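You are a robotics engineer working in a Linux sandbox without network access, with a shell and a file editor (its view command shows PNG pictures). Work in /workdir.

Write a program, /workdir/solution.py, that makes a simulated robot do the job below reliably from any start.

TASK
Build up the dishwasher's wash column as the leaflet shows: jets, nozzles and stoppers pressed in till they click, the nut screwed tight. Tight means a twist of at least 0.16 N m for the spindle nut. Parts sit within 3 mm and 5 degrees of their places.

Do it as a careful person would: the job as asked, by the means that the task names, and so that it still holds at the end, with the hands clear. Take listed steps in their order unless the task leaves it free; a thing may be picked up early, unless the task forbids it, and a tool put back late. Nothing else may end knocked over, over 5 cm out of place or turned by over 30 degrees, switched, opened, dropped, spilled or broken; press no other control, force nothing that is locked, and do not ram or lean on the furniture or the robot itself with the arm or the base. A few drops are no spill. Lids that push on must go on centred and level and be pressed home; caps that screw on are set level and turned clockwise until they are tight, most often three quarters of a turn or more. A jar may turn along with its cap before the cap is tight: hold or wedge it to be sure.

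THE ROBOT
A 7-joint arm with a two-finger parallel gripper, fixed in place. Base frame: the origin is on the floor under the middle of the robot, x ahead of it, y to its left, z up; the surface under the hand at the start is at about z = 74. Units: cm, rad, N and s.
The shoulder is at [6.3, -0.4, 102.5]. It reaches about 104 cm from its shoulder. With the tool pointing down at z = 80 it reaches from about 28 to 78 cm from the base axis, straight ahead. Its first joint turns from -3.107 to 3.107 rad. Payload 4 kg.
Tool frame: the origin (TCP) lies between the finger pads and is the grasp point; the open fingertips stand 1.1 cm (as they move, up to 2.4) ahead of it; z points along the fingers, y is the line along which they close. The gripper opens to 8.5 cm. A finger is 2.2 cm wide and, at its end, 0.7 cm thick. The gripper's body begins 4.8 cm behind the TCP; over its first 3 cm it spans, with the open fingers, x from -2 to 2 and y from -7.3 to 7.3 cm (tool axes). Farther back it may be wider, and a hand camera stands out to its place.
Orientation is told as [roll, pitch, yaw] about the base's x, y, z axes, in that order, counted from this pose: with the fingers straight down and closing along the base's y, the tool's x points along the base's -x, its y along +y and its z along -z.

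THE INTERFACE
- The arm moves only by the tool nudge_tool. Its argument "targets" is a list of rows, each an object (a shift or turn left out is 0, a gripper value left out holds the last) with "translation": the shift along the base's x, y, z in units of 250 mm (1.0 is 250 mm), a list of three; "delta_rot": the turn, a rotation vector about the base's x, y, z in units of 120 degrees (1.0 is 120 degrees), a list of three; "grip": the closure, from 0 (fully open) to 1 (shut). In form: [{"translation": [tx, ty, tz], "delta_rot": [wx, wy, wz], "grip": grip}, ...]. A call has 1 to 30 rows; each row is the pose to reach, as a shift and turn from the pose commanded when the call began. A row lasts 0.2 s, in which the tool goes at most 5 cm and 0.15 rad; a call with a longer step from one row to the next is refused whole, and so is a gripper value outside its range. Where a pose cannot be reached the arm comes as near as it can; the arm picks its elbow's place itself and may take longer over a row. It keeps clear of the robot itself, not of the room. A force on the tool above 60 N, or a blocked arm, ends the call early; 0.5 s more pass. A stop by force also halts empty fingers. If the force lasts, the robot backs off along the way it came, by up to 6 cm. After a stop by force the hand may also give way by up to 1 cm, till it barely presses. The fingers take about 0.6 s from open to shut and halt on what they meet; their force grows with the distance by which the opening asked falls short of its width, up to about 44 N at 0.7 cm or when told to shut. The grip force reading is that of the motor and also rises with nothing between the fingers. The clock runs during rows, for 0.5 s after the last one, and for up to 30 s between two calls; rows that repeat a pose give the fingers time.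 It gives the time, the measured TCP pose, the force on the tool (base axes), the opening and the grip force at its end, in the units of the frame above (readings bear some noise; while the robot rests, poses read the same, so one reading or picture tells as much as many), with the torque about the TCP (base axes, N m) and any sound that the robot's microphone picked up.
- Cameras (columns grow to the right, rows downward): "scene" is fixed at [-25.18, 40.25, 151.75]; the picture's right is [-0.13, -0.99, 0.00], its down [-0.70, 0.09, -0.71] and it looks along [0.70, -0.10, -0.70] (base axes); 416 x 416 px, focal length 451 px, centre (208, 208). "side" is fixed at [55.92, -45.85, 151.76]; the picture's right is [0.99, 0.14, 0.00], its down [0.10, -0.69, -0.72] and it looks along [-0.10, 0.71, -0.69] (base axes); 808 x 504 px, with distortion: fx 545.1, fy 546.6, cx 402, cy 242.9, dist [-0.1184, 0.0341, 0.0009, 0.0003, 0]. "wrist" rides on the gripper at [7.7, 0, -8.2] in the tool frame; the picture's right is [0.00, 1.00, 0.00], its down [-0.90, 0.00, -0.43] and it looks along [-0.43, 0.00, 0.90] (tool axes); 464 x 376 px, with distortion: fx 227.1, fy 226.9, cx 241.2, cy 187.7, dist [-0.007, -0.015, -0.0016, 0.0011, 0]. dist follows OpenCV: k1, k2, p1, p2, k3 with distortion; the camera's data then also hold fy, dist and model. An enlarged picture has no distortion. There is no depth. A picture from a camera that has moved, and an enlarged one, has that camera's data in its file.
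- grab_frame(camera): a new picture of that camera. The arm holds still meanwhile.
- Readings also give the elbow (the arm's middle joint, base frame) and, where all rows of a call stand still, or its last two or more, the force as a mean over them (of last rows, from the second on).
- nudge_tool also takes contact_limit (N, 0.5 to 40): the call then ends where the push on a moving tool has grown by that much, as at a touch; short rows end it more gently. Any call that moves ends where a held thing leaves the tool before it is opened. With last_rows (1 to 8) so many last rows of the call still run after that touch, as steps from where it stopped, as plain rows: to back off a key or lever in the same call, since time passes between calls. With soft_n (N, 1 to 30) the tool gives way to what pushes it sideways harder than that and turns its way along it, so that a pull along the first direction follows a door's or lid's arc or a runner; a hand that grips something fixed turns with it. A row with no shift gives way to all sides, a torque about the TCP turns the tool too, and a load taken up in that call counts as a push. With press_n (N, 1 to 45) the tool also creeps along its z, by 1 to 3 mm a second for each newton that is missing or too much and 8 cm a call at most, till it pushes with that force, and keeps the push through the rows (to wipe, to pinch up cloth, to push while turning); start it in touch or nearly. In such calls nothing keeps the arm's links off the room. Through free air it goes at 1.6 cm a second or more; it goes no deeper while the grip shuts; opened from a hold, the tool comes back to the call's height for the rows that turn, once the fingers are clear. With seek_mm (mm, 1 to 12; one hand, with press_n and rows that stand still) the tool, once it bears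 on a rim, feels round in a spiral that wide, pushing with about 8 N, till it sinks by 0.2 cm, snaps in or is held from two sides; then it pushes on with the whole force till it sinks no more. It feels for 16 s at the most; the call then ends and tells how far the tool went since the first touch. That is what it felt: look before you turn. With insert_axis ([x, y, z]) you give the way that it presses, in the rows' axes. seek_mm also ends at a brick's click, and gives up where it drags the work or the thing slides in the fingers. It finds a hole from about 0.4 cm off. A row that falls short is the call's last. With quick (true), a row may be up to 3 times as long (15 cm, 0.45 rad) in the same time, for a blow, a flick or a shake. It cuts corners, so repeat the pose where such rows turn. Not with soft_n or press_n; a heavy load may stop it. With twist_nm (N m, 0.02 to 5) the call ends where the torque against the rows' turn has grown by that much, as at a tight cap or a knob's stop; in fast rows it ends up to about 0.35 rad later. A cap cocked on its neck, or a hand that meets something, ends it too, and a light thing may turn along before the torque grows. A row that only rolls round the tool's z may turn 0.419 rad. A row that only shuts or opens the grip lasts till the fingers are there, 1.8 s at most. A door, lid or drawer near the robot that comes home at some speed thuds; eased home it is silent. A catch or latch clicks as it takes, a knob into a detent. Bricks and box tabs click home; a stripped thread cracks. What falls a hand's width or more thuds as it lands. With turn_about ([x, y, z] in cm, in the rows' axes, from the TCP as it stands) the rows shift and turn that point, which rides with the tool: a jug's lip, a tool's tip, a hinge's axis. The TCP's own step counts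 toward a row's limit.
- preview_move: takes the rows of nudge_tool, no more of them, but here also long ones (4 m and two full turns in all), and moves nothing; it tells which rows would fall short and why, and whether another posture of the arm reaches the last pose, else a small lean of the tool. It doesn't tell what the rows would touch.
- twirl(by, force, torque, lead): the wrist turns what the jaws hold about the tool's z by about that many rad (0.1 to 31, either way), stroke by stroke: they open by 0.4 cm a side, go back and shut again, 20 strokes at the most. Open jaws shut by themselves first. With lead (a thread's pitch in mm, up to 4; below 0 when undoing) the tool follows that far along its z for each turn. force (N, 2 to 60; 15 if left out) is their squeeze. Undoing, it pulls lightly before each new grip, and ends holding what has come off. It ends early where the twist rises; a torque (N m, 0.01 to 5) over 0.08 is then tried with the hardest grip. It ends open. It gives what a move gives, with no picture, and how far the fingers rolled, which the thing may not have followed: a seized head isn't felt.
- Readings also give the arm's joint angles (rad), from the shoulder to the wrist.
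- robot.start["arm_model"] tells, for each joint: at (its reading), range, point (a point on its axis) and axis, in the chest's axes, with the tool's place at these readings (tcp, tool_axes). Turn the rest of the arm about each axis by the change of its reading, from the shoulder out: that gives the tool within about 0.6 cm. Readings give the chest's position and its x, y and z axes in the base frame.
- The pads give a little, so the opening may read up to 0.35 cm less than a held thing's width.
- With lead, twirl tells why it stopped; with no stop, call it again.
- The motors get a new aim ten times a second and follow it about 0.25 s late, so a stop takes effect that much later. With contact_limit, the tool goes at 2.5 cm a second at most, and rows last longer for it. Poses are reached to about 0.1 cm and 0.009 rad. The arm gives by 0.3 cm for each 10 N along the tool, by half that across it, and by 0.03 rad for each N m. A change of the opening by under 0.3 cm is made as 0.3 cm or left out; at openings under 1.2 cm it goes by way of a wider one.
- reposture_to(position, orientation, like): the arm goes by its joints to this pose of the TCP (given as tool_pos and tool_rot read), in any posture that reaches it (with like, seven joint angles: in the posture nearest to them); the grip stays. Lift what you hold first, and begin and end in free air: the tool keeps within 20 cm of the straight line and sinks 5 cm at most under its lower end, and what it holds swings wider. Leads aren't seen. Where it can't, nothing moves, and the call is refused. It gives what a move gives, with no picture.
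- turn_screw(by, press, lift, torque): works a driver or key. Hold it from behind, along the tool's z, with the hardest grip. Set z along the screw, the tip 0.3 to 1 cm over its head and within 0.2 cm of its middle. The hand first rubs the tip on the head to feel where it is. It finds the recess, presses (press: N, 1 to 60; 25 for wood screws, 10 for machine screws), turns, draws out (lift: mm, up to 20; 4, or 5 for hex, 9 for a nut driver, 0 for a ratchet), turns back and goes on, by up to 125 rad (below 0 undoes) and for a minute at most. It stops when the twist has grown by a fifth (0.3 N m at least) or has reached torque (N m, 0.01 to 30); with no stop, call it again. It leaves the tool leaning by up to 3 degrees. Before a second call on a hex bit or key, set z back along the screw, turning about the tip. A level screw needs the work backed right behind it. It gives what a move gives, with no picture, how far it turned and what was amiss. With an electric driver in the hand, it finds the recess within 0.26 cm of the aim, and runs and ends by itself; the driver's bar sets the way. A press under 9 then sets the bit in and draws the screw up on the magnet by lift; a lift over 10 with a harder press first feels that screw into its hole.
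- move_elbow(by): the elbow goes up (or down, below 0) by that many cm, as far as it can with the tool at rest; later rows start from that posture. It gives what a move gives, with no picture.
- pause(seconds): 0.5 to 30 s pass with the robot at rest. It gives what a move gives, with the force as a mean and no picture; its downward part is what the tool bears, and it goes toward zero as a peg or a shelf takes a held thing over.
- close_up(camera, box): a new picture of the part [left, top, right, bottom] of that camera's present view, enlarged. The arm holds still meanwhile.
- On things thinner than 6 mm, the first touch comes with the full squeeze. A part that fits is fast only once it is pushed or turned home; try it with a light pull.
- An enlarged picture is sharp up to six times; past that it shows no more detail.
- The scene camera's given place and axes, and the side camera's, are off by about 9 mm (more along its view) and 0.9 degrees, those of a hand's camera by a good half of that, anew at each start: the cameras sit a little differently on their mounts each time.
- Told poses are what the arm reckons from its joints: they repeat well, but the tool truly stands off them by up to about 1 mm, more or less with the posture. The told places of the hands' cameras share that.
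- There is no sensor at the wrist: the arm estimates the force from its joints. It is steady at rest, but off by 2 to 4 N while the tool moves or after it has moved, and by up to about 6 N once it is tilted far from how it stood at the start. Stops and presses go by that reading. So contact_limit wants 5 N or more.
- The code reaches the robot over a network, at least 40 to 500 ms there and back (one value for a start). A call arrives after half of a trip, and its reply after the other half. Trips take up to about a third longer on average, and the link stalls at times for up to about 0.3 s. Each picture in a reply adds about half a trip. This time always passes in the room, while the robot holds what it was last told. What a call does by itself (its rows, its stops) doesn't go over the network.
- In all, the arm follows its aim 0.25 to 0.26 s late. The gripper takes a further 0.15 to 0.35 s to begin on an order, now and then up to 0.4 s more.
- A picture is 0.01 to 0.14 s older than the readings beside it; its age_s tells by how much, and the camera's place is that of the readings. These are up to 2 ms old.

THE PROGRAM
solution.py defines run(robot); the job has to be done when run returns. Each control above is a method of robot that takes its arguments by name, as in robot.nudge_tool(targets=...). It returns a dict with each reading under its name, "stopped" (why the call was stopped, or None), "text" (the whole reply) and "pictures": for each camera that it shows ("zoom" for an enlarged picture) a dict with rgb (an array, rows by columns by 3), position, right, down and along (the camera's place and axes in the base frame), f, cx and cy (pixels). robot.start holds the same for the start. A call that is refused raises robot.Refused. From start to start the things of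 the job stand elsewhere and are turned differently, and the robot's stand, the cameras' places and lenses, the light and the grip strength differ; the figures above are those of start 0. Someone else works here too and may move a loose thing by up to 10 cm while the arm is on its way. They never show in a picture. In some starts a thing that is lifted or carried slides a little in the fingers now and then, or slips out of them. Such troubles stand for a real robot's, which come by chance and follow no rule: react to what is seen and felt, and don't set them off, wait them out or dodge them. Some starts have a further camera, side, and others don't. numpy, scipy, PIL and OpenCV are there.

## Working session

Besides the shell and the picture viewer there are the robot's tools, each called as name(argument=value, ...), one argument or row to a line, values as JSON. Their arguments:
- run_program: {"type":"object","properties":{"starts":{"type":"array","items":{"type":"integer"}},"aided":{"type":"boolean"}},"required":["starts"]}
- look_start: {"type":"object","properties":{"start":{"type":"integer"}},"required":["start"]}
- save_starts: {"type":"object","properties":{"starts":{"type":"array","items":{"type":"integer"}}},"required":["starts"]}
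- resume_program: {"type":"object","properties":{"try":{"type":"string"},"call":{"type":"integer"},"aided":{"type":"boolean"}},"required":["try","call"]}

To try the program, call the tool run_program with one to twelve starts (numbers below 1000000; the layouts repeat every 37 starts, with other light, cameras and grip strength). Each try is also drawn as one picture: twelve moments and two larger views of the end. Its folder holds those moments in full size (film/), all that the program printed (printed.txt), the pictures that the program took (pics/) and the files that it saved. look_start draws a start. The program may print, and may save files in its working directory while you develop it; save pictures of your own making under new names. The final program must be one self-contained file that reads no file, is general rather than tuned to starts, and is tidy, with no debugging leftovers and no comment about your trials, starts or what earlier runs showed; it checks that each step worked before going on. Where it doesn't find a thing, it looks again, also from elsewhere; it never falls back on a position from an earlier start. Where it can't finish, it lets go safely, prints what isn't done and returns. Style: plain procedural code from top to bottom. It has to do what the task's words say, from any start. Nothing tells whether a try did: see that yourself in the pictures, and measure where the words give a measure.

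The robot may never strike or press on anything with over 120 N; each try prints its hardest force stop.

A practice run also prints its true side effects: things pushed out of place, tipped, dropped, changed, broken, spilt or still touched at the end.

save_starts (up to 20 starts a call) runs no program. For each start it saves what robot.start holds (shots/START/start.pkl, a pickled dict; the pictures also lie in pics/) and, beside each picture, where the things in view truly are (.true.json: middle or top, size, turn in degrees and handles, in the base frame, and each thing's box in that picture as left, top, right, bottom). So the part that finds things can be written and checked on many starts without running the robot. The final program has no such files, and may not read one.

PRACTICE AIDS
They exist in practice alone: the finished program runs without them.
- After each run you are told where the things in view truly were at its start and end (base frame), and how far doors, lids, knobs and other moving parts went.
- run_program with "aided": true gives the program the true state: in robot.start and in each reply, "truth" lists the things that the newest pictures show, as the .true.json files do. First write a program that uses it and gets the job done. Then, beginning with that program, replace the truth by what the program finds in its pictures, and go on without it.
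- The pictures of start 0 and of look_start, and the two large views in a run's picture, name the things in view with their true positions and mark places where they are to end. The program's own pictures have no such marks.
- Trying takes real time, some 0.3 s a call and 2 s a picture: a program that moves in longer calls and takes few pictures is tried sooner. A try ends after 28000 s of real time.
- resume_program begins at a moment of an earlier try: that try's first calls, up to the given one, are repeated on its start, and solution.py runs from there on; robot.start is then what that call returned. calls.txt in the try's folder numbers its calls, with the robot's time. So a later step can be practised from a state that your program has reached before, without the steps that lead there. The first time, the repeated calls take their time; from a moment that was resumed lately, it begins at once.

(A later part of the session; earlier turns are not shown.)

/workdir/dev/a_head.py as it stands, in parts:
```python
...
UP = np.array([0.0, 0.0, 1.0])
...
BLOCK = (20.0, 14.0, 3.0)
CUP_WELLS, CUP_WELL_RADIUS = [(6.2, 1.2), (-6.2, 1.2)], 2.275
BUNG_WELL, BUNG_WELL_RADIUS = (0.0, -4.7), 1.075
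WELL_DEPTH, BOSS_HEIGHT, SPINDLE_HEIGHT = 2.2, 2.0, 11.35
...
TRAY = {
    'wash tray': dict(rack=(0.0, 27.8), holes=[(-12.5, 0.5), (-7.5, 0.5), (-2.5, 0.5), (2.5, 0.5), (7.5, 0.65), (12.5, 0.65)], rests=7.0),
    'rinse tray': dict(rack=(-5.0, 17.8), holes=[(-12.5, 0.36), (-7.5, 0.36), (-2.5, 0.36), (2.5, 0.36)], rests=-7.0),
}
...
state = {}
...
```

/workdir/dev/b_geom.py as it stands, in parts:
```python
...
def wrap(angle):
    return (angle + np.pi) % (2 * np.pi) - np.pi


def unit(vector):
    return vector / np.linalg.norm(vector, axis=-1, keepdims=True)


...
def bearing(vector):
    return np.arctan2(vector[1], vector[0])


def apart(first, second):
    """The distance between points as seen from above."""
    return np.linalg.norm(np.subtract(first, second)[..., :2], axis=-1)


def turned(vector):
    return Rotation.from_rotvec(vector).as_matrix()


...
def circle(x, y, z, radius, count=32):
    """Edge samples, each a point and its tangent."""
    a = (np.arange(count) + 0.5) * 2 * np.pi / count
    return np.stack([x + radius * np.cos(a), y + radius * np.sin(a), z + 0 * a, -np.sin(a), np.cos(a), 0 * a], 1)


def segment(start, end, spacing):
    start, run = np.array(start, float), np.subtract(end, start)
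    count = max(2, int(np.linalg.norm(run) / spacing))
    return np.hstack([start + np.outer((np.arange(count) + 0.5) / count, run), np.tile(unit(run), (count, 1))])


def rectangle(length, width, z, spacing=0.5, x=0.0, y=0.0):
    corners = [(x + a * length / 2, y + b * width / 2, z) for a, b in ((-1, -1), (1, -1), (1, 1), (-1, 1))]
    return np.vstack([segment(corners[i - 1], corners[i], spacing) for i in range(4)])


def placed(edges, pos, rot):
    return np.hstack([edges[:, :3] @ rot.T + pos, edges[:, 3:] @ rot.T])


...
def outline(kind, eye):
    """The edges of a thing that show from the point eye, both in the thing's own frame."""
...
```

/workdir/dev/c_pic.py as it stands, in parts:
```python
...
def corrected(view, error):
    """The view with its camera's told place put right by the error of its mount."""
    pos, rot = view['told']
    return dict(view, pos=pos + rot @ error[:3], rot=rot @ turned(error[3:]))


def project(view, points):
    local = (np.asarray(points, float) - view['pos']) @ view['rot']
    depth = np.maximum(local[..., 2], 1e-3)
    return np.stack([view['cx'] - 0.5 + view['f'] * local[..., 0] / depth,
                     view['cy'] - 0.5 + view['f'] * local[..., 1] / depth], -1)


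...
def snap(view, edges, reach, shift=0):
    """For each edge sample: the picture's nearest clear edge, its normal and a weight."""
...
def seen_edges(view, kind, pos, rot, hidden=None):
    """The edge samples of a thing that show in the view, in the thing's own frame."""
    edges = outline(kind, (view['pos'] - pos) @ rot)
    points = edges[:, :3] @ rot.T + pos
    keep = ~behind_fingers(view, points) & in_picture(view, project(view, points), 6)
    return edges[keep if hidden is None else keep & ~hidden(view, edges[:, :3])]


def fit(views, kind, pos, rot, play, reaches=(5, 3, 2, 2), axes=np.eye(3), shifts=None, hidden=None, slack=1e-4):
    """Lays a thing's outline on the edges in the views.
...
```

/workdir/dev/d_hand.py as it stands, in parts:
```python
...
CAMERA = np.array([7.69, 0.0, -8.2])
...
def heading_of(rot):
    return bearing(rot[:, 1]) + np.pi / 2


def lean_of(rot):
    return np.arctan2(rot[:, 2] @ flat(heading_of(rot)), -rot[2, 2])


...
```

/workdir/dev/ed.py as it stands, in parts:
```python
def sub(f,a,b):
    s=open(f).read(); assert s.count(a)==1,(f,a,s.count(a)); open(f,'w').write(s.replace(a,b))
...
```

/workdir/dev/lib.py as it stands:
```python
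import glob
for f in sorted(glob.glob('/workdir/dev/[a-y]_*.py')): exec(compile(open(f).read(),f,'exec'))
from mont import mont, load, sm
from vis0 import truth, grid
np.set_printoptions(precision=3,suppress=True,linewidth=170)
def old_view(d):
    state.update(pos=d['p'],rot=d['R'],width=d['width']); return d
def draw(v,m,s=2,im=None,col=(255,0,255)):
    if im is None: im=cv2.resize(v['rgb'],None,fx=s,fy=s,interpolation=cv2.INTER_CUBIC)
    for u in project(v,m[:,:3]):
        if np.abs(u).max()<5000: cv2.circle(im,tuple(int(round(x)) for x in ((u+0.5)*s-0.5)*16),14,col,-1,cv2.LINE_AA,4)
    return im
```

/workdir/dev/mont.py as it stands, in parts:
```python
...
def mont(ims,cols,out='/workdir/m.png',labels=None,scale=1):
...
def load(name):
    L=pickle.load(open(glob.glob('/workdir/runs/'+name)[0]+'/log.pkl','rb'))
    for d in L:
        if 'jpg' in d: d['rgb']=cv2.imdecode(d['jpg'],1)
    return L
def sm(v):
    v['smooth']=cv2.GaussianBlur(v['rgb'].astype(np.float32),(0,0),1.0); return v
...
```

```bash
cd /workdir; ls runs | tail -14; for r in runs/017*; do echo $r; cat $r/out.txt | cut -c1-200; ls $r; done; cat dev/mont.py dev/pv.py dev/ed.py; cat dev/vis0.py | head -40
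```

```text
012_start5
012_start6
013_start0
013_start10
013_start3
014_start3
015_start10
016_start0
016_start10
016_start3
017_start0
017_start10
017_start12
017_start4
runs/017_start0
   80  70    .calibrate 5 p [39.34, 27.12, 79.41] F [-0.1, 0.1, 1.9] w 0.00 32.20 stop stopped in row 22: the force on the tool changed b 
   83  72    .calibrate 5 p [39.35, 27.11, 79.41] F [0.3, -0.8, 1.9] w 0.00 32.40 stop stopped in row 6: the force on the tool changed by 
   86  74 cal True [-0.14 -0.04 -1.03  0.    0.01 -0.01] [47.81 27.56 77.02]
   86  74 offset [0.02 0.08 0.01]
  145 123 DONE
calls.txt
film
film.png
log.pkl
out.txt
pics
printed.txt
solution.py
runs/017_start10
   92  72    .calibrate 5 p [61.72, 25.77, 79.43] F [-0.1, -0.7, 0.6] w 0.00 27.30 stop stopped in row 22: the force on the tool changed b 
   95  74    .calibrate 5 p [61.76, 25.78, 79.41] F [-0.1, -0.8, 0.2] w 0.00 27.20 stop stopped in row 8: the force on the tool changed by 
   98  76 cal True [-0.15  0.02 -0.38 -0.   -0.   -0.  ] [53.28 28.4  77.02]
   98  76 offset [0.06 0.02 0.  ]
  167 127 DONE
calls.txt
film
film.png
log.pkl
out.txt
pics
printed.txt
solution.py
runs/017_start12
   76  70    .calibrate 5 p [60.88, 21.9, 79.39] F [0.5, -1.4, 3.5] w 0.00 30.80 stop stopped in row 24: the force on the tool changed b 
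   78  72    .calibrate 5 p [60.84, 21.91, 79.38] F [0.4, -2.1, 4.1] w 0.00 30.90 stop stopped in row 7: the force on the tool changed by 
   81  74 cal True [ 0.14  0.5  -0.07  0.01 -0.   -0.  ] [58.64 30.49 76.99]
   81  74 offset [-0.06 -0.03  0.01]
  139 124 DONE
calls.txt
film
film.png
log.pkl
out.txt
pics
printed.txt
solution.py
runs/017_start4
   82  70    .calibrate 5 p [41.77, 28.48, 79.38] F [0.0, -0.9, 1.8] w 0.00 23.30 stop stopped in row 23: the force on the tool changed b 
   84  72    .calibrate 5 p [41.83, 28.5, 79.38] F [0.4, -1.6, 0.5] w 0.00 23.90 stop stopped in row 6: the force on the tool changed by 
   87  74 cal True [ 0.12  0.03 -0.29  0.   -0.01  0.01] [42.14 37.42 76.97]
   87  74 offset [-0.03 -0.05 -0.02]
  150 125 DONE
calls.txt
film
film.png
log.pkl
out.txt
pics
printed.txt
solution.py
import sys,pickle,cv2,numpy as np,glob
def mont(ims,cols,out='/workdir/m.png',labels=None,scale=1):
    ims=[cv2.resize(i,None,fx=scale,fy=scale,interpolation=cv2.INTER_AREA if scale<1 else cv2.INTER_CUBIC) if scale!=1 else i for i in ims]
    h=max(i.shape[0] for i in ims); w=max(i.shape[1] for i in ims)
    rows=(len(ims)+cols-1)//cols
    M=np.zeros((h*rows,w*cols,3),np.uint8)
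    for k,i in enumerate(ims):
        if i.ndim==2: i=np.dstack([i]*3)
        i=np.ascontiguousarray(i).copy()
        if labels: cv2.putText(i,str(labels[k]),(3,14),0,0.5,(0,0,0),3); cv2.putText(i,str(labels[k]),(3,14),0,0.5,(255,255,0),1)
        M[k//cols*h:k//cols*h+i.shape[0],k%cols*w:k%cols*w+i.shape[1]]=i
    cv2.imwrite(out,M[:,:,::-1])
def load(name):
    L=pickle.load(open(glob.glob('/workdir/runs/'+name)[0]+'/log.pkl','rb'))
    for d in L:
        if 'jpg' in d: d['rgb']=cv2.imdecode(d['jpg'],1)
    return L
def sm(v):
    v['smooth']=cv2.GaussianBlur(v['rgb'].astype(np.float32),(0,0),1.0); return v
if __name__=='__main__':
    L=load(sys.argv[1])
    a=sys.argv[2]
    idx=eval(a) if a[0] in '[r' and a[:4] in ('rang',) or a[0]=='[' else [i for i,d in enumerate(L) if any(x in d['tag'] for x in a.split(','))]
    cols=int(sys.argv[3]) if len(sys.argv)>3 else 4
    sc=float(sys.argv[4]) if len(sys.argv)>4 else 1
    mont([L[i]['rgb'] for i in idx],cols,sys.argv[5] if len(sys.argv)>5 else '/workdir/m.png',[f"{i} {L[i]['tag']}" for i in idx],sc)
# pv.py RUN idx cols scale : pictures with the fitted outlines
import sys; sys.path.insert(0,'/workdir/dev')
from lib import *
L=load(sys.argv[1]); byn={d['n']:d for d in L if 'n' in d}
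a=sys.argv[2]
idx=eval(a) if a[0]=='[' or a.startswith('range') else [n for n,d in byn.items() if any(x in str(d['tag']) for x in a.split(','))]
ims=[]
for n in idx:
    v=byn[n]; im=v['rgb'].copy()
    if len(sys.argv)<6:
      for (kind,pos,rot),col in zip(v.get('fits',[]),[(0,255,0),(255,0,255),(0,255,255),(255,255,0)]*9):
        e=seen_edges(v,kind,pos,rot) if 'hand' in v else outline(kind,None)
        if len(e): im=draw(v,placed(e,pos,rot),1,im,col)
    ims.append(im)
mont(ims,int(sys.argv[3]),labels=[f"{n} {byn[n]['tag']}" for n in idx],scale=float(sys.argv[4]))
def sub(f,a,b):
    s=open(f).read(); assert s.count(a)==1,(f,a,s.count(a)); open(f,'w').write(s.replace(a,b))
def cut(f,start,end,new):
    s=open(f).read(); i=s.index(start); j=s.index(end,i+1) if end else len(s); open(f,'w').write(s[:i]+new+s[j:])
import numpy as np, cv2, json, glob, re
from scipy.spatial.transform import Rotation as Rot
from scipy.optimize import least_squares
from mont import mont, load
def axes(v): return np.stack([v['right'],v['down'],v['along']],1)
def fixed(v,d):
    M=axes(v); u,_,w=np.linalg.svd(M); M=u@w
    M2=M@Rot.from_rotvec(d[3:]).as_matrix()
    return dict(v,position=v['position']+M@d[:3],right=M2[:,0],down=M2[:,1],along=M2[:,2])
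def project(v,P):
    Q=(np.asarray(P,float)-v['position'])@axes(v)
    x,y=Q[...,0]/Q[...,2],Q[...,1]/Q[...,2]
    if 'dist' in v:
        k1,k2,p1,p2,k3=v['dist']; r=np.minimum(x*x+y*y,2.5); s=1+k1*r+k2*r*r+k3*r**3
        x,y=x*s+2*p1*x*y+p2*(r+2*x*x),y*s+p1*(r+2*y*y)+2*p2*x*y
    return np.stack([v['cx']+v['f']*x-0.5,v['cy']+v.get('fy',v['f'])*y-0.5],-1)
def sample(img,uv):
    uv=uv.astype(np.float32)
    return cv2.remap(img,uv[...,0],uv[...,1],cv2.INTER_LINEAR)
def ortho(v,c,yaw,half,ppc):
    a=np.arange(-half[0],half[0],1/ppc); b=np.arange(-half[1],half[1],1/ppc)
    A,B=np.meshgrid(a,-b)
    P=np.array(c)+A[...,None]*[np.cos(yaw),np.sin(yaw),0]+B[...,None]*[-np.sin(yaw),np.cos(yaw),0]
    return sample(v['rgb'],project(v,P))
def truth(i):
    seen={}
    for f in glob.glob(f'/workdir/shots/{i}/pics/*.true.json'):
        for t in json.load(open(f))['things']: seen[(t['name'],tuple(t['centre']))]=t
    return list(seen.values())
def grid(im,ppc,step=1):
    im=im.copy(); h,w=im.shape[:2]
    for k in range(-40,41):
        for j in range(-40,41):
            x=int(w/2+k*ppc*step); y=int(h/2+j*ppc*step)
            if 0<=x<w and 0<=y<h: cv2.circle(im,(x,y),1 if k%5 or j%5 else 3,(255,0,0),-1)
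    return im
def circle(c,r,n=40,ax=None):
    a=(np.arange(n)+0.5)*2*np.pi/n
    e1,e2=(np.array([1.,0,0]),np.array([0,1.,0])) if ax is None else ax
    u=np.cos(a)[:,None]*e1+np.sin(a)[:,None]*e2; t=-np.sin(a)[:,None]*e1+np.cos(a)[:,None]*e2
```

```bash
cd /workdir/dev; cat > t23.py <<'E'
import sys; sys.path.insert(0,'/workdir/dev')
from lib import *
for run in ('017_start0','017_start4','017_start10','017_start12'):
    L=load(run); S=L[-1]['state']; state.update(S)
    V=[d for d in L if d['tag'] in ('calibrate','near')]
    print(run,[ (d['n'],d['tag'],round(d['f']),np.round(d['pos'][2],1)) for d in V])
    if run=='017_start0':
        col=S['column']
        ims=[]
        for v in V:
            v=corrected(v,S['camera error'])
            ims.append(draw(v,placed(outline('column',None),col['pos'],col['rot']),1))
        mont(ims,4,labels=[d['n'] for d in V],scale=0.8)
E
python3 t23.py; cat /workdir/runs/017_start0/printed.txt | head -20
```

```text
017_start0 [(27, 'calibrate', 444, np.float64(107.0)), (28, 'calibrate', 865, np.float64(107.0)), (29, 'calibrate', 872, np.float64(107.0)), (30, 'calibrate', 446, np.float64(107.0)), (31, 'calibrate', 444, np.float64(107.0)), (32, 'calibrate', 444, np.float64(107.0)), (33, 'calibrate', 865, np.float64(107.0)), (34, 'calibrate', 872, np.float64(107.0)), (35, 'near', 415, np.float64(95.0)), (36, 'near', 614, np.float64(100.9)), (37, 'near', 415, np.float64(94.9)), (38, 'near', 615, np.float64(100.9)), (39, 'near', 414, np.float64(94.9)), (40, 'near', 615, np.float64(100.9)), (41, 'near', 414, np.float64(94.9)), (42, 'near', 614, np.float64(100.9)), (43, 'near', 414, np.float64(95.0)), (44, 'near', 615, np.float64(100.9))]
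017_start4 [(27, 'calibrate', 445, np.float64(107.0)), (28, 'calibrate', 864, np.float64(107.0)), (29, 'calibrate', 872, np.float64(107.0)), (30, 'calibrate', 445, np.float64(107.0)), (31, 'calibrate', 445, np.float64(107.0)), (32, 'calibrate', 444, np.float64(107.0)), (33, 'calibrate', 864, np.float64(107.0)), (34, 'calibrate', 872, np.float64(107.0)), (35, 'near', 394, np.float64(94.2)), (36, 'near', 597, np.float64(100.3)), (37, 'near', 396, np.float64(94.3)), (38, 'near', 594, np.float64(100.2)), (39, 'near', 397, np.float64(94.3)), (40, 'near', 594, np.float64(100.2)), (41, 'near', 395, np.float64(94.3)), (42, 'near', 596, np.float64(100.3)), (43, 'near', 394, np.float64(94.2)), (44, 'near', 595, np.float64(100.2))]
017_start10 [(27, 'calibrate', 444, np.float64(107.0)), (28, 'calibrate', 864, np.float64(107.0)), (29, 'calibrate', 871, np.float64(107.0)), (30, 'calibrate', 447, np.float64(107.1)), (31, 'calibrate', 447, np.float64(107.1)), (32, 'calibrate', 445, np.float64(107.0)), (33, 'calibrate', 864, np.float64(107.0)), (34, 'calibrate', 871, np.float64(107.0)), (35, 'near', 395, np.float64(94.4)), (36, 'near', 596, np.float64(100.3)), (37, 'near', 398, np.float64(94.4)), (38, 'near', 599, np.float64(100.4)), (39, 'near', 398, np.float64(94.4)), (40, 'near', 595, np.float64(100.3)), (41, 'near', 398, np.float64(94.4)), (42, 'near', 599, np.float64(100.4)), (43, 'near', 396, np.float64(94.3)), (44, 'near', 596, np.float64(100.3))]
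017_start12 [(27, 'calibrate', 444, np.float64(107.0)), (28, 'calibrate', 865, np.float64(107.0)), (29, 'calibrate', 871, np.float64(107.0)), (30, 'calibrate', 445, np.float64(107.0)), (31, 'calibrate', 444, np.float64(107.0)), (32, 'calibrate', 444, np.float64(106.9)), (33, 'calibrate', 865, np.float64(106.9)), (34, 'calibrate', 871, np.float64(106.9)), (35, 'near', 392, np.float64(94.3)), (36, 'near', 591, np.float64(100.3)), (37, 'near', 391, np.float64(94.3)), (38, 'near', 590, np.float64(100.2)), (39, 'near', 392, np.float64(94.3)), (40, 'near', 590, np.float64(100.3)), (41, 'near', 390, np.float64(94.2)), (42, 'near', 590, np.float64(100.2)), (43, 'near', 391, np.float64(94.3)), (44, 'near', 590, np.float64(100.2))]
```

View /workdir/m.png

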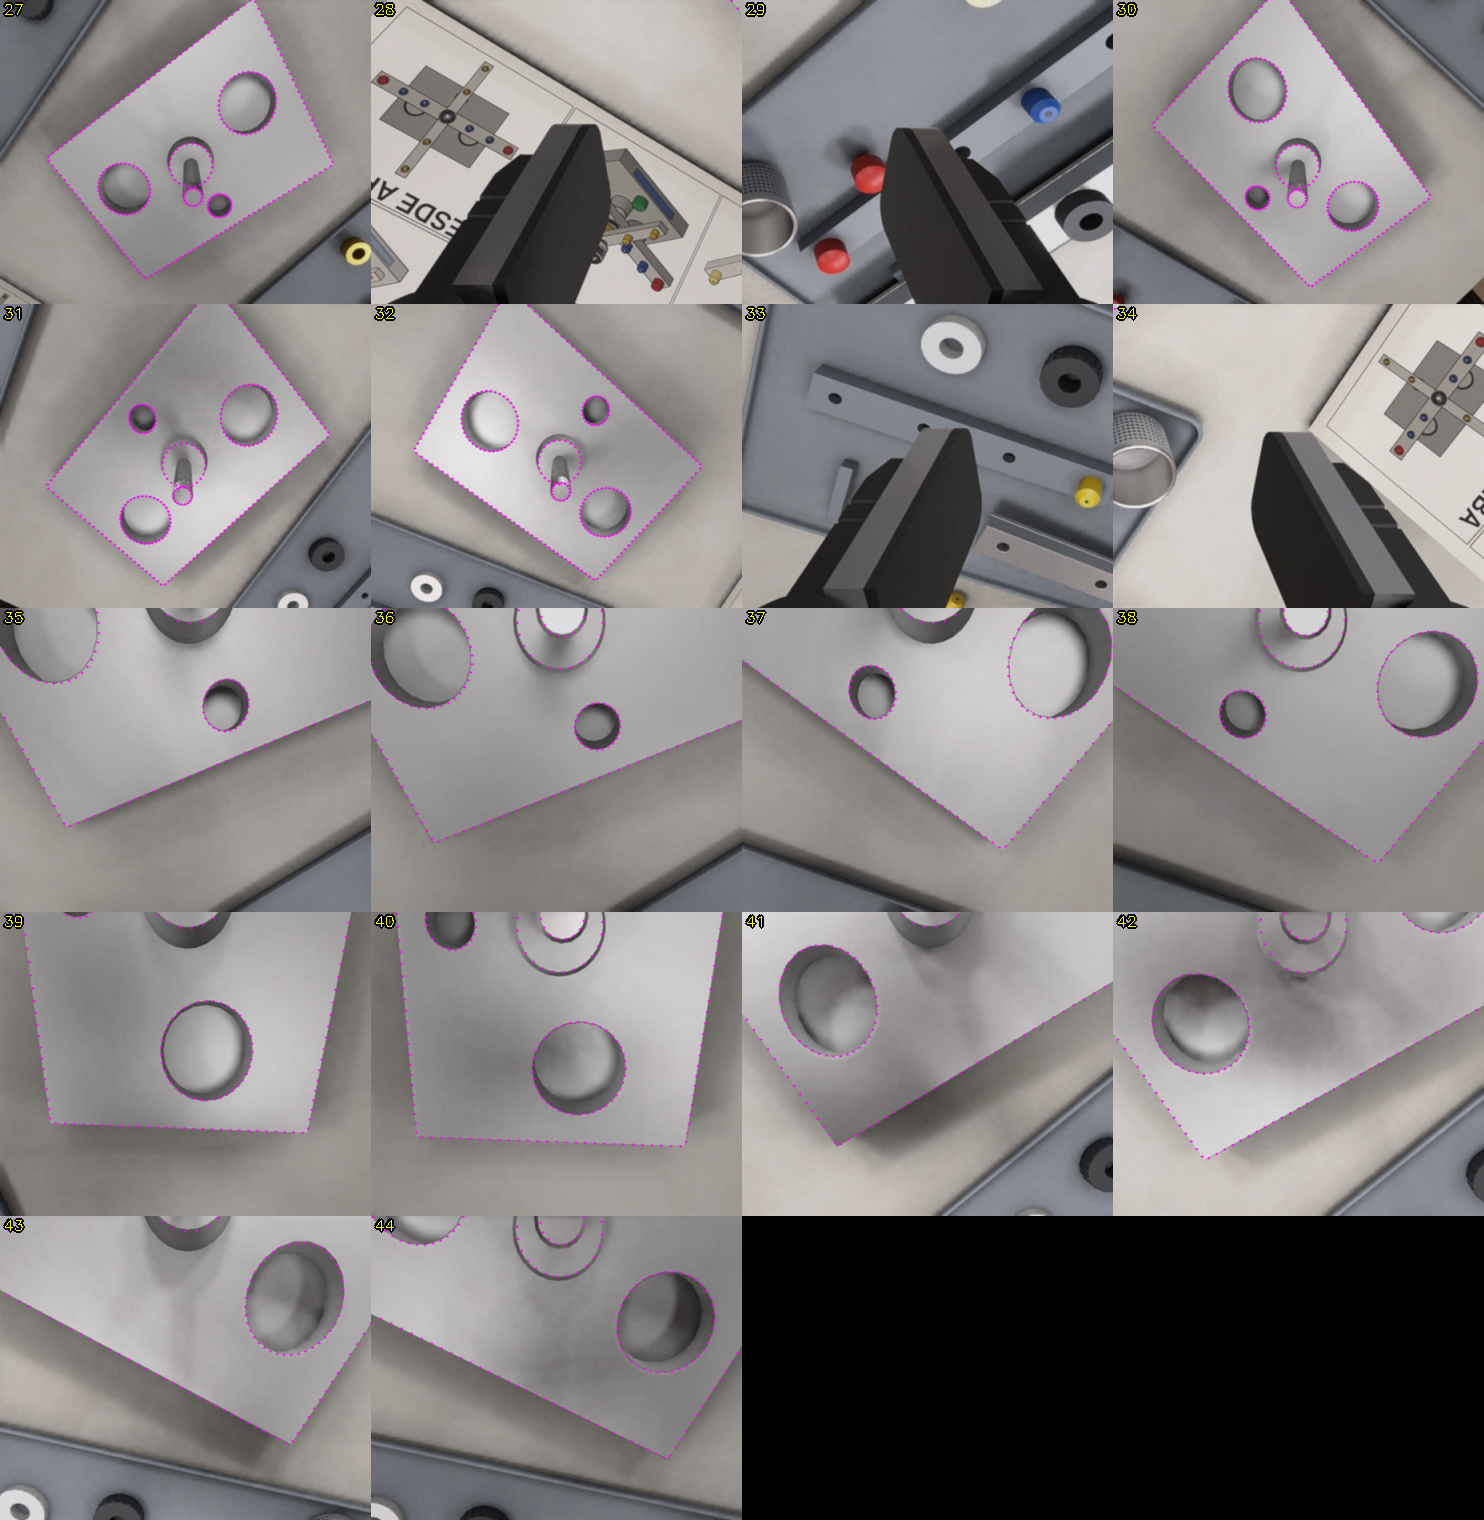

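```bash
cd /workdir/dev; cat > t24.py <<'E'
import sys; sys.path.insert(0,'/workdir/dev')
from lib import *
names=['cx','cy','cz','rx','ry','rz','X','Y','Z','yaw','f','pady','padz','padx','edge','well','spin']
def run_fit(L,use,free,zfix=True):
    S=L[-1]['state']; col=S['column']
    V=[sm(d) for d in L if d['tag'] in use and 'rgb' in d]
    pads=[v for v in V if v['f']>800]; cols=[v for v in V if v['f']<800]
    x0=np.r_[S['camera error'],col['pos'],bearing(col['rot'][:,0]),np.zeros(7)]
    def view(v,x): 
        w=corrected(v,x[:6]); w['f']=v['f']*(1+x[10]); 
        return w
    def outl(x):
        e=np.vstack([rectangle(BLOCK[0]+2*x[14],BLOCK[1]+2*x[14],0),circle(*BUNG_WELL,0,BUNG_WELL_RADIUS+x[15],24),circle(0,0,BOSS_HEIGHT,1.7+x[14],24),circle(0,0,SPINDLE_HEIGHT+x[16],0.5,16)]+[circle(a,b,0,CUP_WELL_RADIUS+x[15],40) for a,b in CUP_WELLS])
        c=placed(e,x[6:9],turned(x[9]*UP)); out=[(v,c,1.0) for v in cols]
        for k,v in enumerate(pads):
            side=(-1,1)[k%2]
            ed=np.vstack([segment((1.1+x[13], side * 4.4, 0.66+x[12]), (1.1+x[13], side * 4.85, 0.66+x[12]), 0.02)]+[segment((1.1+x[13], side * (y+x[11]), 0.5), (1.1+x[13], side * (y+x[11]), -1.3), 0.1) for y in (4.435, 4.935)])
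            out.append((v,placed(ed,*v['hand']),2.0))
        return out
    idx=[names.index(n) for n in free]
    x=x0.copy()
    def res(p,marks):
        y=x.copy(); y[idx]=p
        return np.concatenate([((project(view(v,y),e[:,:3])-f)*n).sum(1)*w*t for (v,e,t),(f,n,w) in zip(outl(y),marks)])
    for reach in (3,2,2):
        marks=[snap(view(v,x),e,reach) for v,e,t in outl(x)]
        r=least_squares(res,x[idx],args=(marks,),loss='cauchy',f_scale=0.5,x_scale='jac'); x[idx]=r.x
    f=r.fun[r.fun!=0]
    return x-x0,np.median(np.abs(f))
if __name__=='__main__':
  base=['cx','cy','cz','rx','ry','rz','X','Y','yaw']
  np.set_printoptions(precision=3,linewidth=200)
  print(names)
  for use,free in ((('calibrate','near'),base),(('calibrate','near'),base+['Z']),(('calibrate','near'),base+['pady','padz','edge','well','spin']),(('calibrate','near'),base+['Z','pady','padz','edge','well','spin']),(('calibrate','near'),base+['f','pady','padz','edge','well','spin'])):
    print(use,free[9:])
    for run in ('017_start0','017_start4','017_start10','017_start12'):
        d,m=run_fit(load(run),use,free); d[3:6]*=57.3; d[9]*=57.3
        print('  ',d,'%.3f'%m)
E
python3 t24.py
```

```text
['cx', 'cy', 'cz', 'rx', 'ry', 'rz', 'X', 'Y', 'Z', 'yaw', 'f', 'pady', 'padz', 'padx', 'edge', 'well', 'spin']
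('calibrate', 'near') []
   [ 0.012 -0.004  0.011 -0.016 -0.026  0.05   0.001 -0.     0.    -0.074  0.     0.     0.     0.     0.     0.     0.   ] 0.267
   [-0.012 -0.007  0.014 -0.017  0.039 -0.059  0.016 -0.001  0.     0.042  0.     0.     0.     0.     0.     0.     0.   ] 0.324
   [-0.004 -0.002  0.001 -0.011  0.009 -0.023  0.017 -0.024  0.     0.01   0.     0.     0.     0.     0.     0.     0.   ] 0.347
   [-0.003 -0.004  0.004 -0.018  0.012 -0.007  0.003 -0.009  0.    -0.006  0.     0.     0.     0.     0.     0.     0.   ] 0.285
('calibrate', 'near') ['Z']
   [ 0.009 -0.008  0.002 -0.035 -0.017  0.048  0.001  0.     0.022 -0.074  0.     0.     0.     0.     0.     0.     0.   ] 0.265
   [-0.015 -0.011  0.008 -0.036  0.046 -0.059  0.016 -0.001  0.024  0.047  0.     0.     0.     0.     0.     0.     0.   ] 0.315
   [-0.004 -0.004  0.    -0.025  0.01  -0.021  0.019 -0.024  0.032  0.017  0.     0.     0.     0.     0.     0.     0.   ] 0.330
   [-0.003 -0.004  0.004 -0.018  0.011 -0.007  0.003 -0.009  0.    -0.006  0.     0.     0.     0.     0.     0.     0.   ] 0.285
('calibrate', 'near') ['pady', 'padz', 'edge', 'well', 'spin']Traceback (most recent call last):
  File "/workdir/dev/t24.py", line 37, in <module>
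    d,m=run_fit(load(run),use,free); d[3:6]*=57.3; d[9]*=57.3
        ~~~~~~~^^^^^^^^^^^^^^^^^^^^
  File "/workdir/dev/t24.py", line 27, in run_fit
    r=least_squares(res,x[idx],args=(marks,),loss='cauchy',f_scale=0.5,x_scale='jac'); x[idx]=r.x
    return func(*args, **kwargs)
    result = trf(vector_fun.fun, vector_fun.jac, x0, f0, J0, lb, ub, ftol, xtol,
                 gtol, max_nfev, x_scale, loss_function, tr_solver,
                 tr_options.copy(), verbose, callback=callback_wrapped)
    return trf_no_bounds(
        fun, jac, x0, f0, J0, ftol, xtol, gtol, max_nfev, x_scale,
        loss_function, tr_solver, tr_options, verbose, callback=callback)
    f_new = fun(x_new)
    self._update_fun()
    ~~~~~~~~~~~~~~~~^^
    self.f = self.fun_wrapped(xp_copy(self.x))
             ~~~~~~~~~~~~~~~~^^^^^^^^^^^^^^^^^
    return np.atleast_1d(self.fun(x))
                         ~~~~~~~~^^^
    return self.f(x, *self.args, **self.kwargs)
           ~~~~~~^^^^^^^^^^^^^^^^^^^^^^^^^^^^^^
  File "/workdir/dev/t24.py", line 24, in res
    return np.concatenate([((project(view(v,y),e[:,:3])-f)*n).sum(1)*w*t for (v,e,t),(f,n,w) in zip(outl(y),marks)])
                             ~~~~~~~~~~~~~~~~~~~~~~~~~~^~
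ValueError: operands could not be broadcast together with shapes (276,2) (280,2) 
```

```bash
cd /workdir/dev; python3 - <<'E'
from ed import *
sub('t24.py',"rectangle(BLOCK[0]+2*x[14],BLOCK[1]+2*x[14],0)","rectangle(BLOCK[0],BLOCK[1],0)*[1+x[14]/10,1+x[14]/7,1,1,1,1]")
sub('t24.py',"""ed=np.vstack([segment((1.1+x[13], side * 4.4, 0.66+x[12]), (1.1+x[13], side * 4.85, 0.66+x[12]), 0.02)]+[segment((1.1+x[13], side * (y+x[11]), 0.5), (1.1+x[13], side * (y+x[11]), -1.3), 0.1) for y in (4.435, 4.935)])""",
"""ed=np.vstack([segment((1.1, side * 4.4, 0.66), (1.1, side * 4.85, 0.66), 0.02)]+[segment((1.1, side * y, 0.5), (1.1, side * y, -1.3), 0.1) for y in (4.435, 4.935)])+[x[13],side*x[11],x[12],0,0,0]""")
E
python3 t24.py | tail -15
```

```text
('calibrate', 'near') ['pady', 'padz', 'edge', 'well', 'spin']
   [ 0.007 -0.015  0.051 -0.005 -0.013  0.044 -0.     0.001  0.    -0.063  0.    -0.008  0.037  0.    -0.011 -0.003  0.186] 0.238
   [-0.017 -0.005  0.066  0.031  0.051 -0.064  0.015 -0.002  0.     0.061  0.    -0.015  0.031  0.    -0.013  0.     0.005] 0.277
   [-0.002 -0.005  0.059  0.021  0.006 -0.017  0.018 -0.026  0.     0.008  0.    -0.013  0.035  0.    -0.009  0.006  0.198] 0.293
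   [ 0.002 -0.009  0.06   0.019 -0.007  0.01   0.001 -0.01   0.    -0.011  0.    -0.011  0.039  0.    -0.023  0.002  0.25 ] 0.230
('calibrate', 'near') ['Z', 'pady', 'padz', 'edge', 'well', 'spin']
   [ 0.007  0.253 -0.509 -0.006 -0.011  0.04  -0.     0.     0.621 -0.059  0.    -0.008 -0.585  0.    -0.011 -0.003  0.16 ] 0.240
   [-0.017 -0.004  0.064  0.032  0.051 -0.064  0.015 -0.002  0.001  0.061  0.    -0.015  0.029  0.    -0.013  0.     0.005] 0.278
   [ 0.002  0.746 -1.505  0.034 -0.007 -0.013  0.019 -0.03   1.738  0.002  0.    -0.016 -1.703  0.    -0.012  0.006  0.216] 0.289
   [ 0.002  0.715 -1.45   0.027 -0.01   0.007  0.001 -0.008  1.672 -0.013  0.    -0.014 -1.641  0.    -0.022  0.002  0.262] 0.210
('calibrate', 'near') ['f', 'pady', 'padz', 'edge', 'well', 'spin']
   [ 0.007 -0.028  0.109 -0.046 -0.012  0.042 -0.001  0.001  0.    -0.057 -0.003 -0.01   0.05   0.    -0.007 -0.001  0.189] 0.230
   [-0.017 -0.008  0.084  0.021  0.052 -0.065  0.015 -0.002  0.     0.06  -0.001 -0.016  0.034  0.    -0.012  0.     0.003] 0.277
   [-0.002 -0.012  0.089 -0.     0.004 -0.016  0.018 -0.025  0.     0.008 -0.002 -0.014  0.043  0.    -0.007  0.006  0.198] 0.299
   [ 0.002 -0.014  0.084  0.003 -0.007  0.01   0.001 -0.01   0.    -0.009 -0.001 -0.013  0.044  0.    -0.021  0.002  0.25 ] 0.229
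```

```bash
cd /workdir/dev; cat > t25.py <<'E'
import sys; sys.path.insert(0,'/workdir/dev')
from lib import *
import t24
def rehand(L):
    S=L[-1]['state']; lens=S['lens']
    for d in L:
        if 'told' in d:
            pos,rot=d['told']; R=rot@lens['rot'].T; d['hand']=(pos-R@CAMERA,R)
def recal(L):
    rehand(L); S=L[-1]['state']
    d,m=t24.run_fit(L,('calibrate',),['cx','cy','cz','rx','ry','rz','X','Y','yaw'])
    err=S['camera error']+d[:6]
    for v in L:
        if 'told' in v: v.update(corrected(v,err))
    return d,m
if __name__=='__main__':
  for run in ('016_start0','016_start3','016_start10'):
    L=load(run); state.update(L[-1]['state']); state['clutter']=L[-1]['clutter']
    d,m=recal(L); print(run,d[:10],m,state['column']['pos'])
    for i,v in enumerate(L):
        if v['tag']=='examine' and 'fits' in v and L[i-1]['tag']=='examine':
            kind,pos,rot=v['fits'][0]
            p,r,s=fit([sm(L[i-1]),sm(v)],kind,pos,rot,[0.5]*3+[0.1]*3,(5,3,2,2))
            ang=np.degrees(np.arccos(unit(p-v['pos'])@unit(p-L[i-1]['pos'])))
            if s>0.5: print('  ',v['n'],kind,p,'tilt %.0f'%np.degrees(np.arccos(r[2,2])),'share %.2f'%s,'ang %.0f'%ang, 'old z %.2f'%pos[2])
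E
python3 t25.py
```

```text
Traceback (most recent call last):
  File "/workdir/dev/t25.py", line 19, in <module>
    d,m=recal(L); print(run,d[:10],m,state['column']['pos'])
        ~~~~~^^^
  File "/workdir/dev/t25.py", line 11, in recal
    d,m=t24.run_fit(L,('calibrate',),['cx','cy','cz','rx','ry','rz','X','Y','yaw'])
        ~~~~~~~~~~~^^^^^^^^^^^^^^^^^^^^^^^^^^^^^^^^^^^^^^^^^^^^^^^^^^^^^^^^^^^^^^^^
  File "/workdir/dev/t24.py", line 27, in run_fit
    r=least_squares(res,x[idx],args=(marks,),loss='cauchy',f_scale=0.5,x_scale='jac'); x[idx]=r.x
  File "/workdir/dev/t24.py", line 24, in res
    return np.concatenate([((project(view(v,y),e[:,:3])-f)*n).sum(1)*w*t for (v,e,t),(f,n,w) in zip(outl(y),marks)])
           ~~~~~~~~~~~~~~^^^^^^^^^^^^^^^^^^^^^^^^^^^^^^^^^^^^^^^^^^^^^^^^^^^^^^^^^^^^^^^^^^^^^^^^^^^^^^^^^^^^^^^^^^^
ValueError: need at least one array to concatenate
```

```bash
cd /workdir/dev; python3 - <<'E'
from ed import *
sub('t25.py',"d,m=recal(L); print(run,d[:10],m,state['column']['pos'])","rehand(L); print(run,state['column']['pos'],[t['pos'] for t in state['things'] if t['kind'] in TRAY])")
E
python3 t25.py; ls ../runs/016_start0/pics | head -8; ls ../runs/016_start0/pics | wc -l
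```

```text
016_start0 [47.833 27.568 76.989] [array([29.348, 46.465, 74.388]), array([64.772, 11.093, 74.391])]
   40 jet [18.952 35.852 75.241] tilt 90 share 0.87 ang 31 old z 75.28
   42 jet [12.325 46.639 74.995] tilt 91 share 0.91 ang 30 old z 75.00
   44 jet [18.098 52.941 74.939] tilt 90 share 0.83 ang 30 old z 74.97
   46 jet [27.525 44.737 75.627] tilt 1 share 0.93 ang 31 old z 75.62
   48 stopper [36.329 49.254 75.316] tilt 1 share 0.91 ang 30 old z 75.31
   50 stopper [38.137 55.354 75.488] tilt 1 share 0.99 ang 32 old z 75.48
   52 bung [72.868 19.301 76.723] tilt 2 share 0.87 ang 30 old z 76.77
   54 ring [25.425 33.412 74.56 ] tilt 0 share 0.90 ang 29 old z 74.57
   56 ring [55.49   9.808 74.564] tilt 0 share 0.91 ang 30 old z 74.56
   58 bush [31.646 37.372 74.543] tilt 0 share 0.88 ang 30 old z 74.53
   60 nozzle [68.193 -2.328 74.706] tilt 91 share 0.75 ang 30 old z 74.76
   62 nozzle [63.613  0.356 75.223] tilt 90 share 0.96 ang 31 old z 75.24
   64 nozzle [73.284 -0.94  74.818] tilt 89 share 0.83 ang 31 old z 74.84
   66 nozzle [66.467 12.883 75.506] tilt 0 share 0.90 ang 31 old z 75.51
   68 cup [68.725 26.323 74.526] tilt 0 share 0.82 ang 29 old z 74.51
   70 cup [42.983 51.065 74.546] tilt 0 share 0.74 ang 29 old z 74.53
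   72 nut [59.428 15.051 74.446] tilt 2 share 0.69 ang 29 old z 74.43
   121 jet [52.594  7.388 75.314] tilt 90 share 0.85 ang 30 old z 75.37
   129 jet [51.921  7.272 75.395] tilt 89 share 0.63 ang 30 old z 75.40
   137 jet [52.591  7.286 75.354] tilt 90 share 0.85 ang 30 old z 75.37
   183 nozzle [52.874  7.305 75.352] tilt 2 share 0.83 ang 30 old z 75.35
   209 nozzle [53.01   7.44  75.357] tilt 2 share 0.75 ang 31 old z 75.35
   221 nozzle [64.996  3.122 75.171] tilt 89 share 0.79 ang 30 old z 75.21
   247 nozzle [52.042  6.701 75.294] tilt 90 share 0.94 ang 30 old z 75.31
   257 nozzle [64.711  2.951 75.124] tilt 91 share 0.88 ang 31 old z 75.15
   283 nozzle [52.288  6.825 75.145] tilt 90 share 0.64 ang 31 old z 75.18
   309 nozzle [52.254  6.714 75.21 ] tilt 89 share 0.65 ang 31 old z 75.20
   317 nozzle [65.226  3.851 75.198] tilt 90 share 0.92 ang 31 old z 75.23
   328 nozzle [54.033  3.651 75.243] tilt 90 share 0.90 ang 30 old z 75.27
   331 nozzle [52.358  7.421 75.224] tilt 91 share 0.95 ang 30 old z 75.24
   337 nozzle [54.26  13.01  75.266] tilt 90 share 0.79 ang 30 old z 75.28
   363 nozzle [52.349  6.882 75.256] tilt 90 share 0.79 ang 30 old z 75.26
   396 nozzle [39.58  38.121 74.883] tilt 91 share 0.84 ang 30 old z 74.89
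   399 nozzle [52.274  6.955 75.256] tilt 90 share 0.91 ang 30 old z 75.26
   428 nozzle [24.855 30.411 75.158] tilt 89 share 0.85 ang 31 old z 75.20
   431 nozzle [52.227  7.401 75.273] tilt 91 share 0.85 ang 30 old z 75.28
   459 nozzle [52.274  6.319 75.226] tilt 90 share 0.92 ang 30 old z 75.25
   485 nozzle [52.216  6.85  75.268] tilt 90 share 0.81 ang 30 old z 75.27
016_start3 [52.448 29.235 76.99 ] [array([36.353, 46.291, 74.396]), array([71.789, 10.99 , 74.391])]
   40 jet [39.136 43.525 75.334] tilt 91 share 0.81 ang 31 old z 75.35
   42 jet [28.924 34.355 75.36 ] tilt 91 share 0.78 ang 32 old z 75.40
   44 jet [24.592 30.271 75.002] tilt 91 share 0.87 ang 32 old z 74.99
   46 jet [25.707 63.041 74.946] tilt 90 share 0.83 ang 32 old z 74.96
   48 stopper [23.784 55.884 74.425] tilt 1 share 0.83 ang 30 old z 74.42
   50 stopper [45.275 55.2   75.504] tilt 0 share 0.96 ang 33 old z 75.50
   52 bung [77.285 16.539 76.796] tilt 1 share 0.83 ang 31 old z 76.79
   54 ring [64.558  8.203 74.55 ] tilt 0 share 0.90 ang 31 old z 74.56
   56 ring [33.183 30.186 74.537] tilt 1 share 0.98 ang 32 old z 74.54
   58 bush [34.486 36.454 74.547] tilt 1 share 0.63 ang 31 old z 74.55
   60 nozzle [68.893  3.856 75.262] tilt 90 share 0.90 ang 32 old z 75.26
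   62 nozzle [68.751 16.193 75.322] tilt 90 share 0.90 ang 32 old z 75.33
   64 nozzle [75.033 -7.121 74.837] tilt 90 share 0.83 ang 31 old z 74.83
   66 nozzle [70.08   9.189 75.546] tilt 1 share 0.65 ang 32 old z 75.54
   68 cup [44.715 47.215 74.475] tilt 0 share 0.77 ang 30 old z 74.48
   70 cup [76.979 26.432 74.544] tilt 0 share 0.80 ang 29 old z 74.51
   72 nut [64.142 16.011 74.447] tilt 2 share 0.69 ang 31 old z 74.43
   134 stopper [60.033  7.265 74.811] tilt 0 share 0.88 ang 31 old z 74.81
   160 stopper [60.132  7.252 74.879] tilt 0 share 0.85 ang 31 old z 74.88
   186 stopper [60.098  7.353 74.846] tilt 0 share 0.92 ang 31 old z 74.85
   212 stopper [60.016  7.307 74.89 ] tilt 0 share 0.87 ang 31 old z 74.89
   238 stopper [59.705  7.427 74.882] tilt 0 share 0.91 ang 31 old z 74.88
   264 stopper [59.655  7.312 74.894] tilt 0 share 0.88 ang 31 old z 74.89
   290 stopper [59.711  7.404 74.802] tilt 0 share 0.74 ang 31 old z 74.81
   316 stopper [59.567  7.306 74.842] tilt 0 share 0.89 ang 31 old z 74.84
   342 stopper [59.643  7.272 74.862] tilt 0 share 0.70 ang 31 old z 74.86
   368 stopper [59.616  7.275 74.88 ] tilt 0 share 0.92 ang 31 old z 74.88
   394 stopper [59.66   7.314 74.857] tilt 0 share 0.91 ang 31 old z 74.85
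   420 stopper [59.656  7.31  74.854] tilt 0 share 0.90 ang 31 old z 74.85
   446 stopper [59.201  6.965 74.831] tilt 1 share 0.84 ang 31 old z 74.83
   472 stopper [59.241  6.837 74.853] tilt 1 share 0.91 ang 31 old z 74.85
   498 stopper [59.235  6.874 74.871] tilt 1 share 0.89 ang 31 old z 74.86
   524 stopper [59.081  6.811 74.902] tilt 0 share 0.88 ang 30 old z 74.90
016_start10 [53.281 28.385 77.017] [array([39.842, 50.011, 74.421]), array([75.312, 14.738, 74.418])]
   40 jet [24.757 38.205 74.934] tilt 91 share 0.93 ang 31 old z 74.97
   42 jet [36.779 41.865 75.356] tilt 91 share 0.91 ang 32 old z 75.37
   44 jet [41.642 51.734 75.59 ] tilt 0 share 0.98 ang 32 old z 75.58
   46 jet [34.351 65.295 74.908] tilt 90 share 0.90 ang 31 old z 74.92
   48 stopper [28.487 62.071 74.958] tilt 1 share 0.94 ang 31 old z 74.95
   50 stopper [48.713 58.832 75.499] tilt 0 share 0.98 ang 32 old z 75.49
   52 bung [80.533 22.074 76.722] tilt 1 share 0.84 ang 30 old z 76.72
   54 ring [37.616 35.061 74.595] tilt 0 share 0.84 ang 31 old z 74.59
   56 ring [60.794  9.974 74.573] tilt 1 share 0.91 ang 31 old z 74.57
   58 bush [45.951 46.443 74.599] tilt 1 share 0.87 ang 31 old z 74.61
   60 nozzle [67.132 15.947 75.187] tilt 89 share 0.79 ang 31 old z 75.24
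   62 nozzle [74.425 16.571 75.248] tilt 89 share 0.81 ang 31 old z 75.26
   64 nozzle [73.554 12.912 75.48 ] tilt 0 share 0.97 ang 32 old z 75.47
   66 nozzle [82.434 -2.783 74.82 ] tilt 91 share 0.94 ang 31 old z 74.84
   68 cup [74.254 24.101 74.416] tilt 0 share 0.71 ang 30 old z 74.41
   70 cup [52.242 53.199 74.474] tilt 1 share 0.80 ang 29 old z 74.45
   72 nut [70.018 18.629 74.473] tilt 2 share 0.71 ang 31 old z 74.47
   134 jet [31.79  49.81  75.337] tilt 90 share 0.94 ang 31 old z 75.37
   178 nozzle [32.858 51.253 75.431] tilt 1 share 0.97 ang 31 old z 75.43
   187 nozzle [32.61  50.992 75.266] tilt 91 share 0.94 ang 31 old z 75.28
   198 nozzle [31.104 50.421 75.317] tilt 91 share 0.90 ang 31 old z 75.30
   224 nozzle [32.659 51.167 75.23 ] tilt 91 share 0.94 ang 31 old z 75.25
   250 nozzle [32.571 51.091 75.296] tilt 91 share 0.92 ang 31 old z 75.31
   276 nozzle [32.585 50.988 75.295] tilt 91 share 0.87 ang 31 old z 75.31
   285 nozzle [32.346 51.348 75.261] tilt 90 share 0.91 ang 31 old z 75.27
   293 nozzle [57.274 42.544 74.709] tilt 91 share 0.73 ang 31 old z 74.75
   295 nozzle [49.596 41.46  74.787] tilt 90 share 0.92 ang 31 old z 74.81
   297 nozzle [51.951 39.852 74.838] tilt 1 share 0.89 ang 31 old z 74.83
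   299 nozzle [53.803 41.559 74.884] tilt 1 share 0.97 ang 31 old z 74.88
000_scene.json
000_scene.png
000_side.json
000_side.png
000_wrist.json
000_wrist.png
001_scene.json
001_scene.png
1020
```

```bash
cd /workdir/dev; cat > t26.py <<'E'
import sys; sys.path.insert(0,'/workdir/dev')
from lib import *
from t25 import rehand
ims=[]
for run in ('016_start0','016_start10'):
    L=load(run); state.update(L[-1]['state']); state['clutter']=L[-1]['clutter']; rehand(L)
    S=[d for d in L if d['tag']=='state'][0]['state']
    trays=[t for t in S['things'] if t['kind'] in TRAY]
    for i,v in enumerate(L[:75]):
        if v['tag']=='examine' and 'fits' in v and L[i-1]['tag']=='examine':
            kind,pos,rot=v['fits'][0]; a,b=sm(L[i-1]),sm(v)
            p,r,s=fit([a,b],kind,pos,rot,[0.5]*3+[0.1]*3,(5,3,2,2))
            t=min(trays,key=lambda t:apart(t['pos'],pos))
            tp,tr,ts=fit([a,b],t['kind'],t['pos'],t['rot'],[0.3]*3+[1e-4,1e-4,1e-3],(7,5,3,2,2))
            pa=[fit([w],kind,p,r,[0.5]*3+[0.002]*3,(5,3,2,2))[0] for w in (a,b)]
            print(v['n'],kind,'z %.2f'%p[2],'single',[ '%.2f'%q[2] for q in pa],'tray dz %.2f share %.2f'%(tp[2]-t['pos'][2],ts),'leans %.0f %.0f'%(np.degrees(lean_of(a['hand'][1])),np.degrees(lean_of(b['hand'][1]))),'dhead %.0f'%np.degrees(wrap(heading_of(a['hand'][1])-heading_of(b['hand'][1]))))
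            if run=='016_start0' and v['n'] in (46,54,58):
                for w in (a,b):
                    im=draw(w,placed(seen_edges(w,kind,p,r),p,r),3)
                    c=(project(w,p+0.4*UP)*3).astype(int); ims.append(im[max(c[1]-300,0):c[1]+300,max(c[0]-300,0):c[0]+300])
mont(ims,3,scale=0.8)
E
python3 t26.py
```

```text
40 jet z 75.24 single ['75.30', '75.23'] tray dz 0.05 share 0.84 leans 17 -0 dhead 0
42 jet z 75.00 single ['74.96', '74.91'] tray dz 0.01 share 0.52 leans 0 -0 dhead -0
44 jet z 74.94 single ['74.92', '74.98'] tray dz 0.00 share 0.00 leans 0 0 dhead 0
46 jet z 75.63 single ['75.44', '75.48'] tray dz 0.21 share 0.80 leans 0 -0 dhead -0
48 stopper z 75.32 single ['75.26', '75.21'] tray dz 0.15 share 0.80 leans 0 0 dhead -0
50 stopper z 75.49 single ['75.49', '75.41'] tray dz 0.06 share 0.67 leans 0 31 dhead 0
52 bung z 76.72 single ['76.71', '76.68'] tray dz 0.00 share 0.00 leans 17 32 dhead 0
54 ring z 74.56 single ['74.60', '74.54'] tray dz 0.00 share 0.00 leans 0 0 dhead 0
56 ring z 74.56 single ['74.59', '74.54'] tray dz 0.01 share 1.00 leans 0 0 dhead -0
58 bush z 74.54 single ['74.46', '74.51'] tray dz 0.00 share 0.00 leans 0 -0 dhead 0
60 nozzle z 74.71 single ['74.84', '74.74'] tray dz 0.00 share 1.00 leans 0 32 dhead 0
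62 nozzle z 75.22 single ['75.23', '75.24'] tray dz -0.04 share 0.50 leans 17 32 dhead -23
64 nozzle z 74.82 single ['74.77', '74.80'] tray dz 0.00 share 0.00 leans 17 31 dhead 0
66 nozzle z 75.51 single ['75.54', '75.51'] tray dz 0.12 share 0.62 leans 17 31 dhead 0
68 cup z 74.53 single ['74.54', '74.52'] tray dz 0.00 share 0.00 leans 17 31 dhead 0
70 cup z 74.55 single ['74.54', '74.53'] tray dz 0.00 share 0.00 leans 17 31 dhead -0
72 nut z 74.45 single ['74.45', '74.33'] tray dz 0.00 share 0.00 leans 17 31 dhead 0
40 jet z 74.93 single ['74.93', '74.95'] tray dz 0.00 share 0.00 leans 17 -0 dhead 23
42 jet z 75.36 single ['75.33', '75.40'] tray dz 0.16 share 0.88 leans -0 -0 dhead 23
44 jet z 75.59 single ['75.42', '75.53'] tray dz 0.13 share 0.81 leans 0 -0 dhead 23
46 jet z 74.91 single ['74.89', '74.83'] tray dz 0.00 share 0.00 leans -0 31 dhead 0
48 stopper z 74.96 single ['74.84', '74.79'] tray dz 0.00 share 0.00 leans 17 31 dhead 0
50 stopper z 75.50 single ['75.46', '75.40'] tray dz 0.04 share 0.68 leans 17 31 dhead 0
52 bung z 76.72 single ['76.70', '76.62'] tray dz 0.00 share 0.00 leans 17 31 dhead 23
54 ring z 74.60 single ['74.51', '74.59'] tray dz 0.00 share 0.00 leans 0 -0 dhead 23
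56 ring z 74.57 single ['74.51', '74.54'] tray dz 0.00 share 0.00 leans -0 -0 dhead 23
58 bush z 74.60 single ['74.54', '74.59'] tray dz 0.00 share 0.00 leans -0 -0 dhead 23
60 nozzle z 75.19 single ['75.26', '75.19'] tray dz 0.00 share 0.00 leans -0 -0 dhead 23
62 nozzle z 75.25 single ['75.27', '75.28'] tray dz 0.07 share 0.76 leans 0 31 dhead 23
64 nozzle z 75.48 single ['75.49', '75.41'] tray dz 0.05 share 0.78 leans 17 32 dhead 0
66 nozzle z 74.82 single ['74.76', '74.74'] tray dz 0.00 share 0.00 leans 17 31 dhead 23
68 cup z 74.42 single ['74.50', '74.46'] tray dz 0.00 share 0.00 leans 17 31 dhead 23
70 cup z 74.47 single ['74.51', '74.49'] tray dz 0.00 share 0.00 leans 17 32 dhead 0
72 nut z 74.47 single ['75.00', '74.42'] tray dz 0.00 share 0.00 leans 17 -0 dhead 23
```

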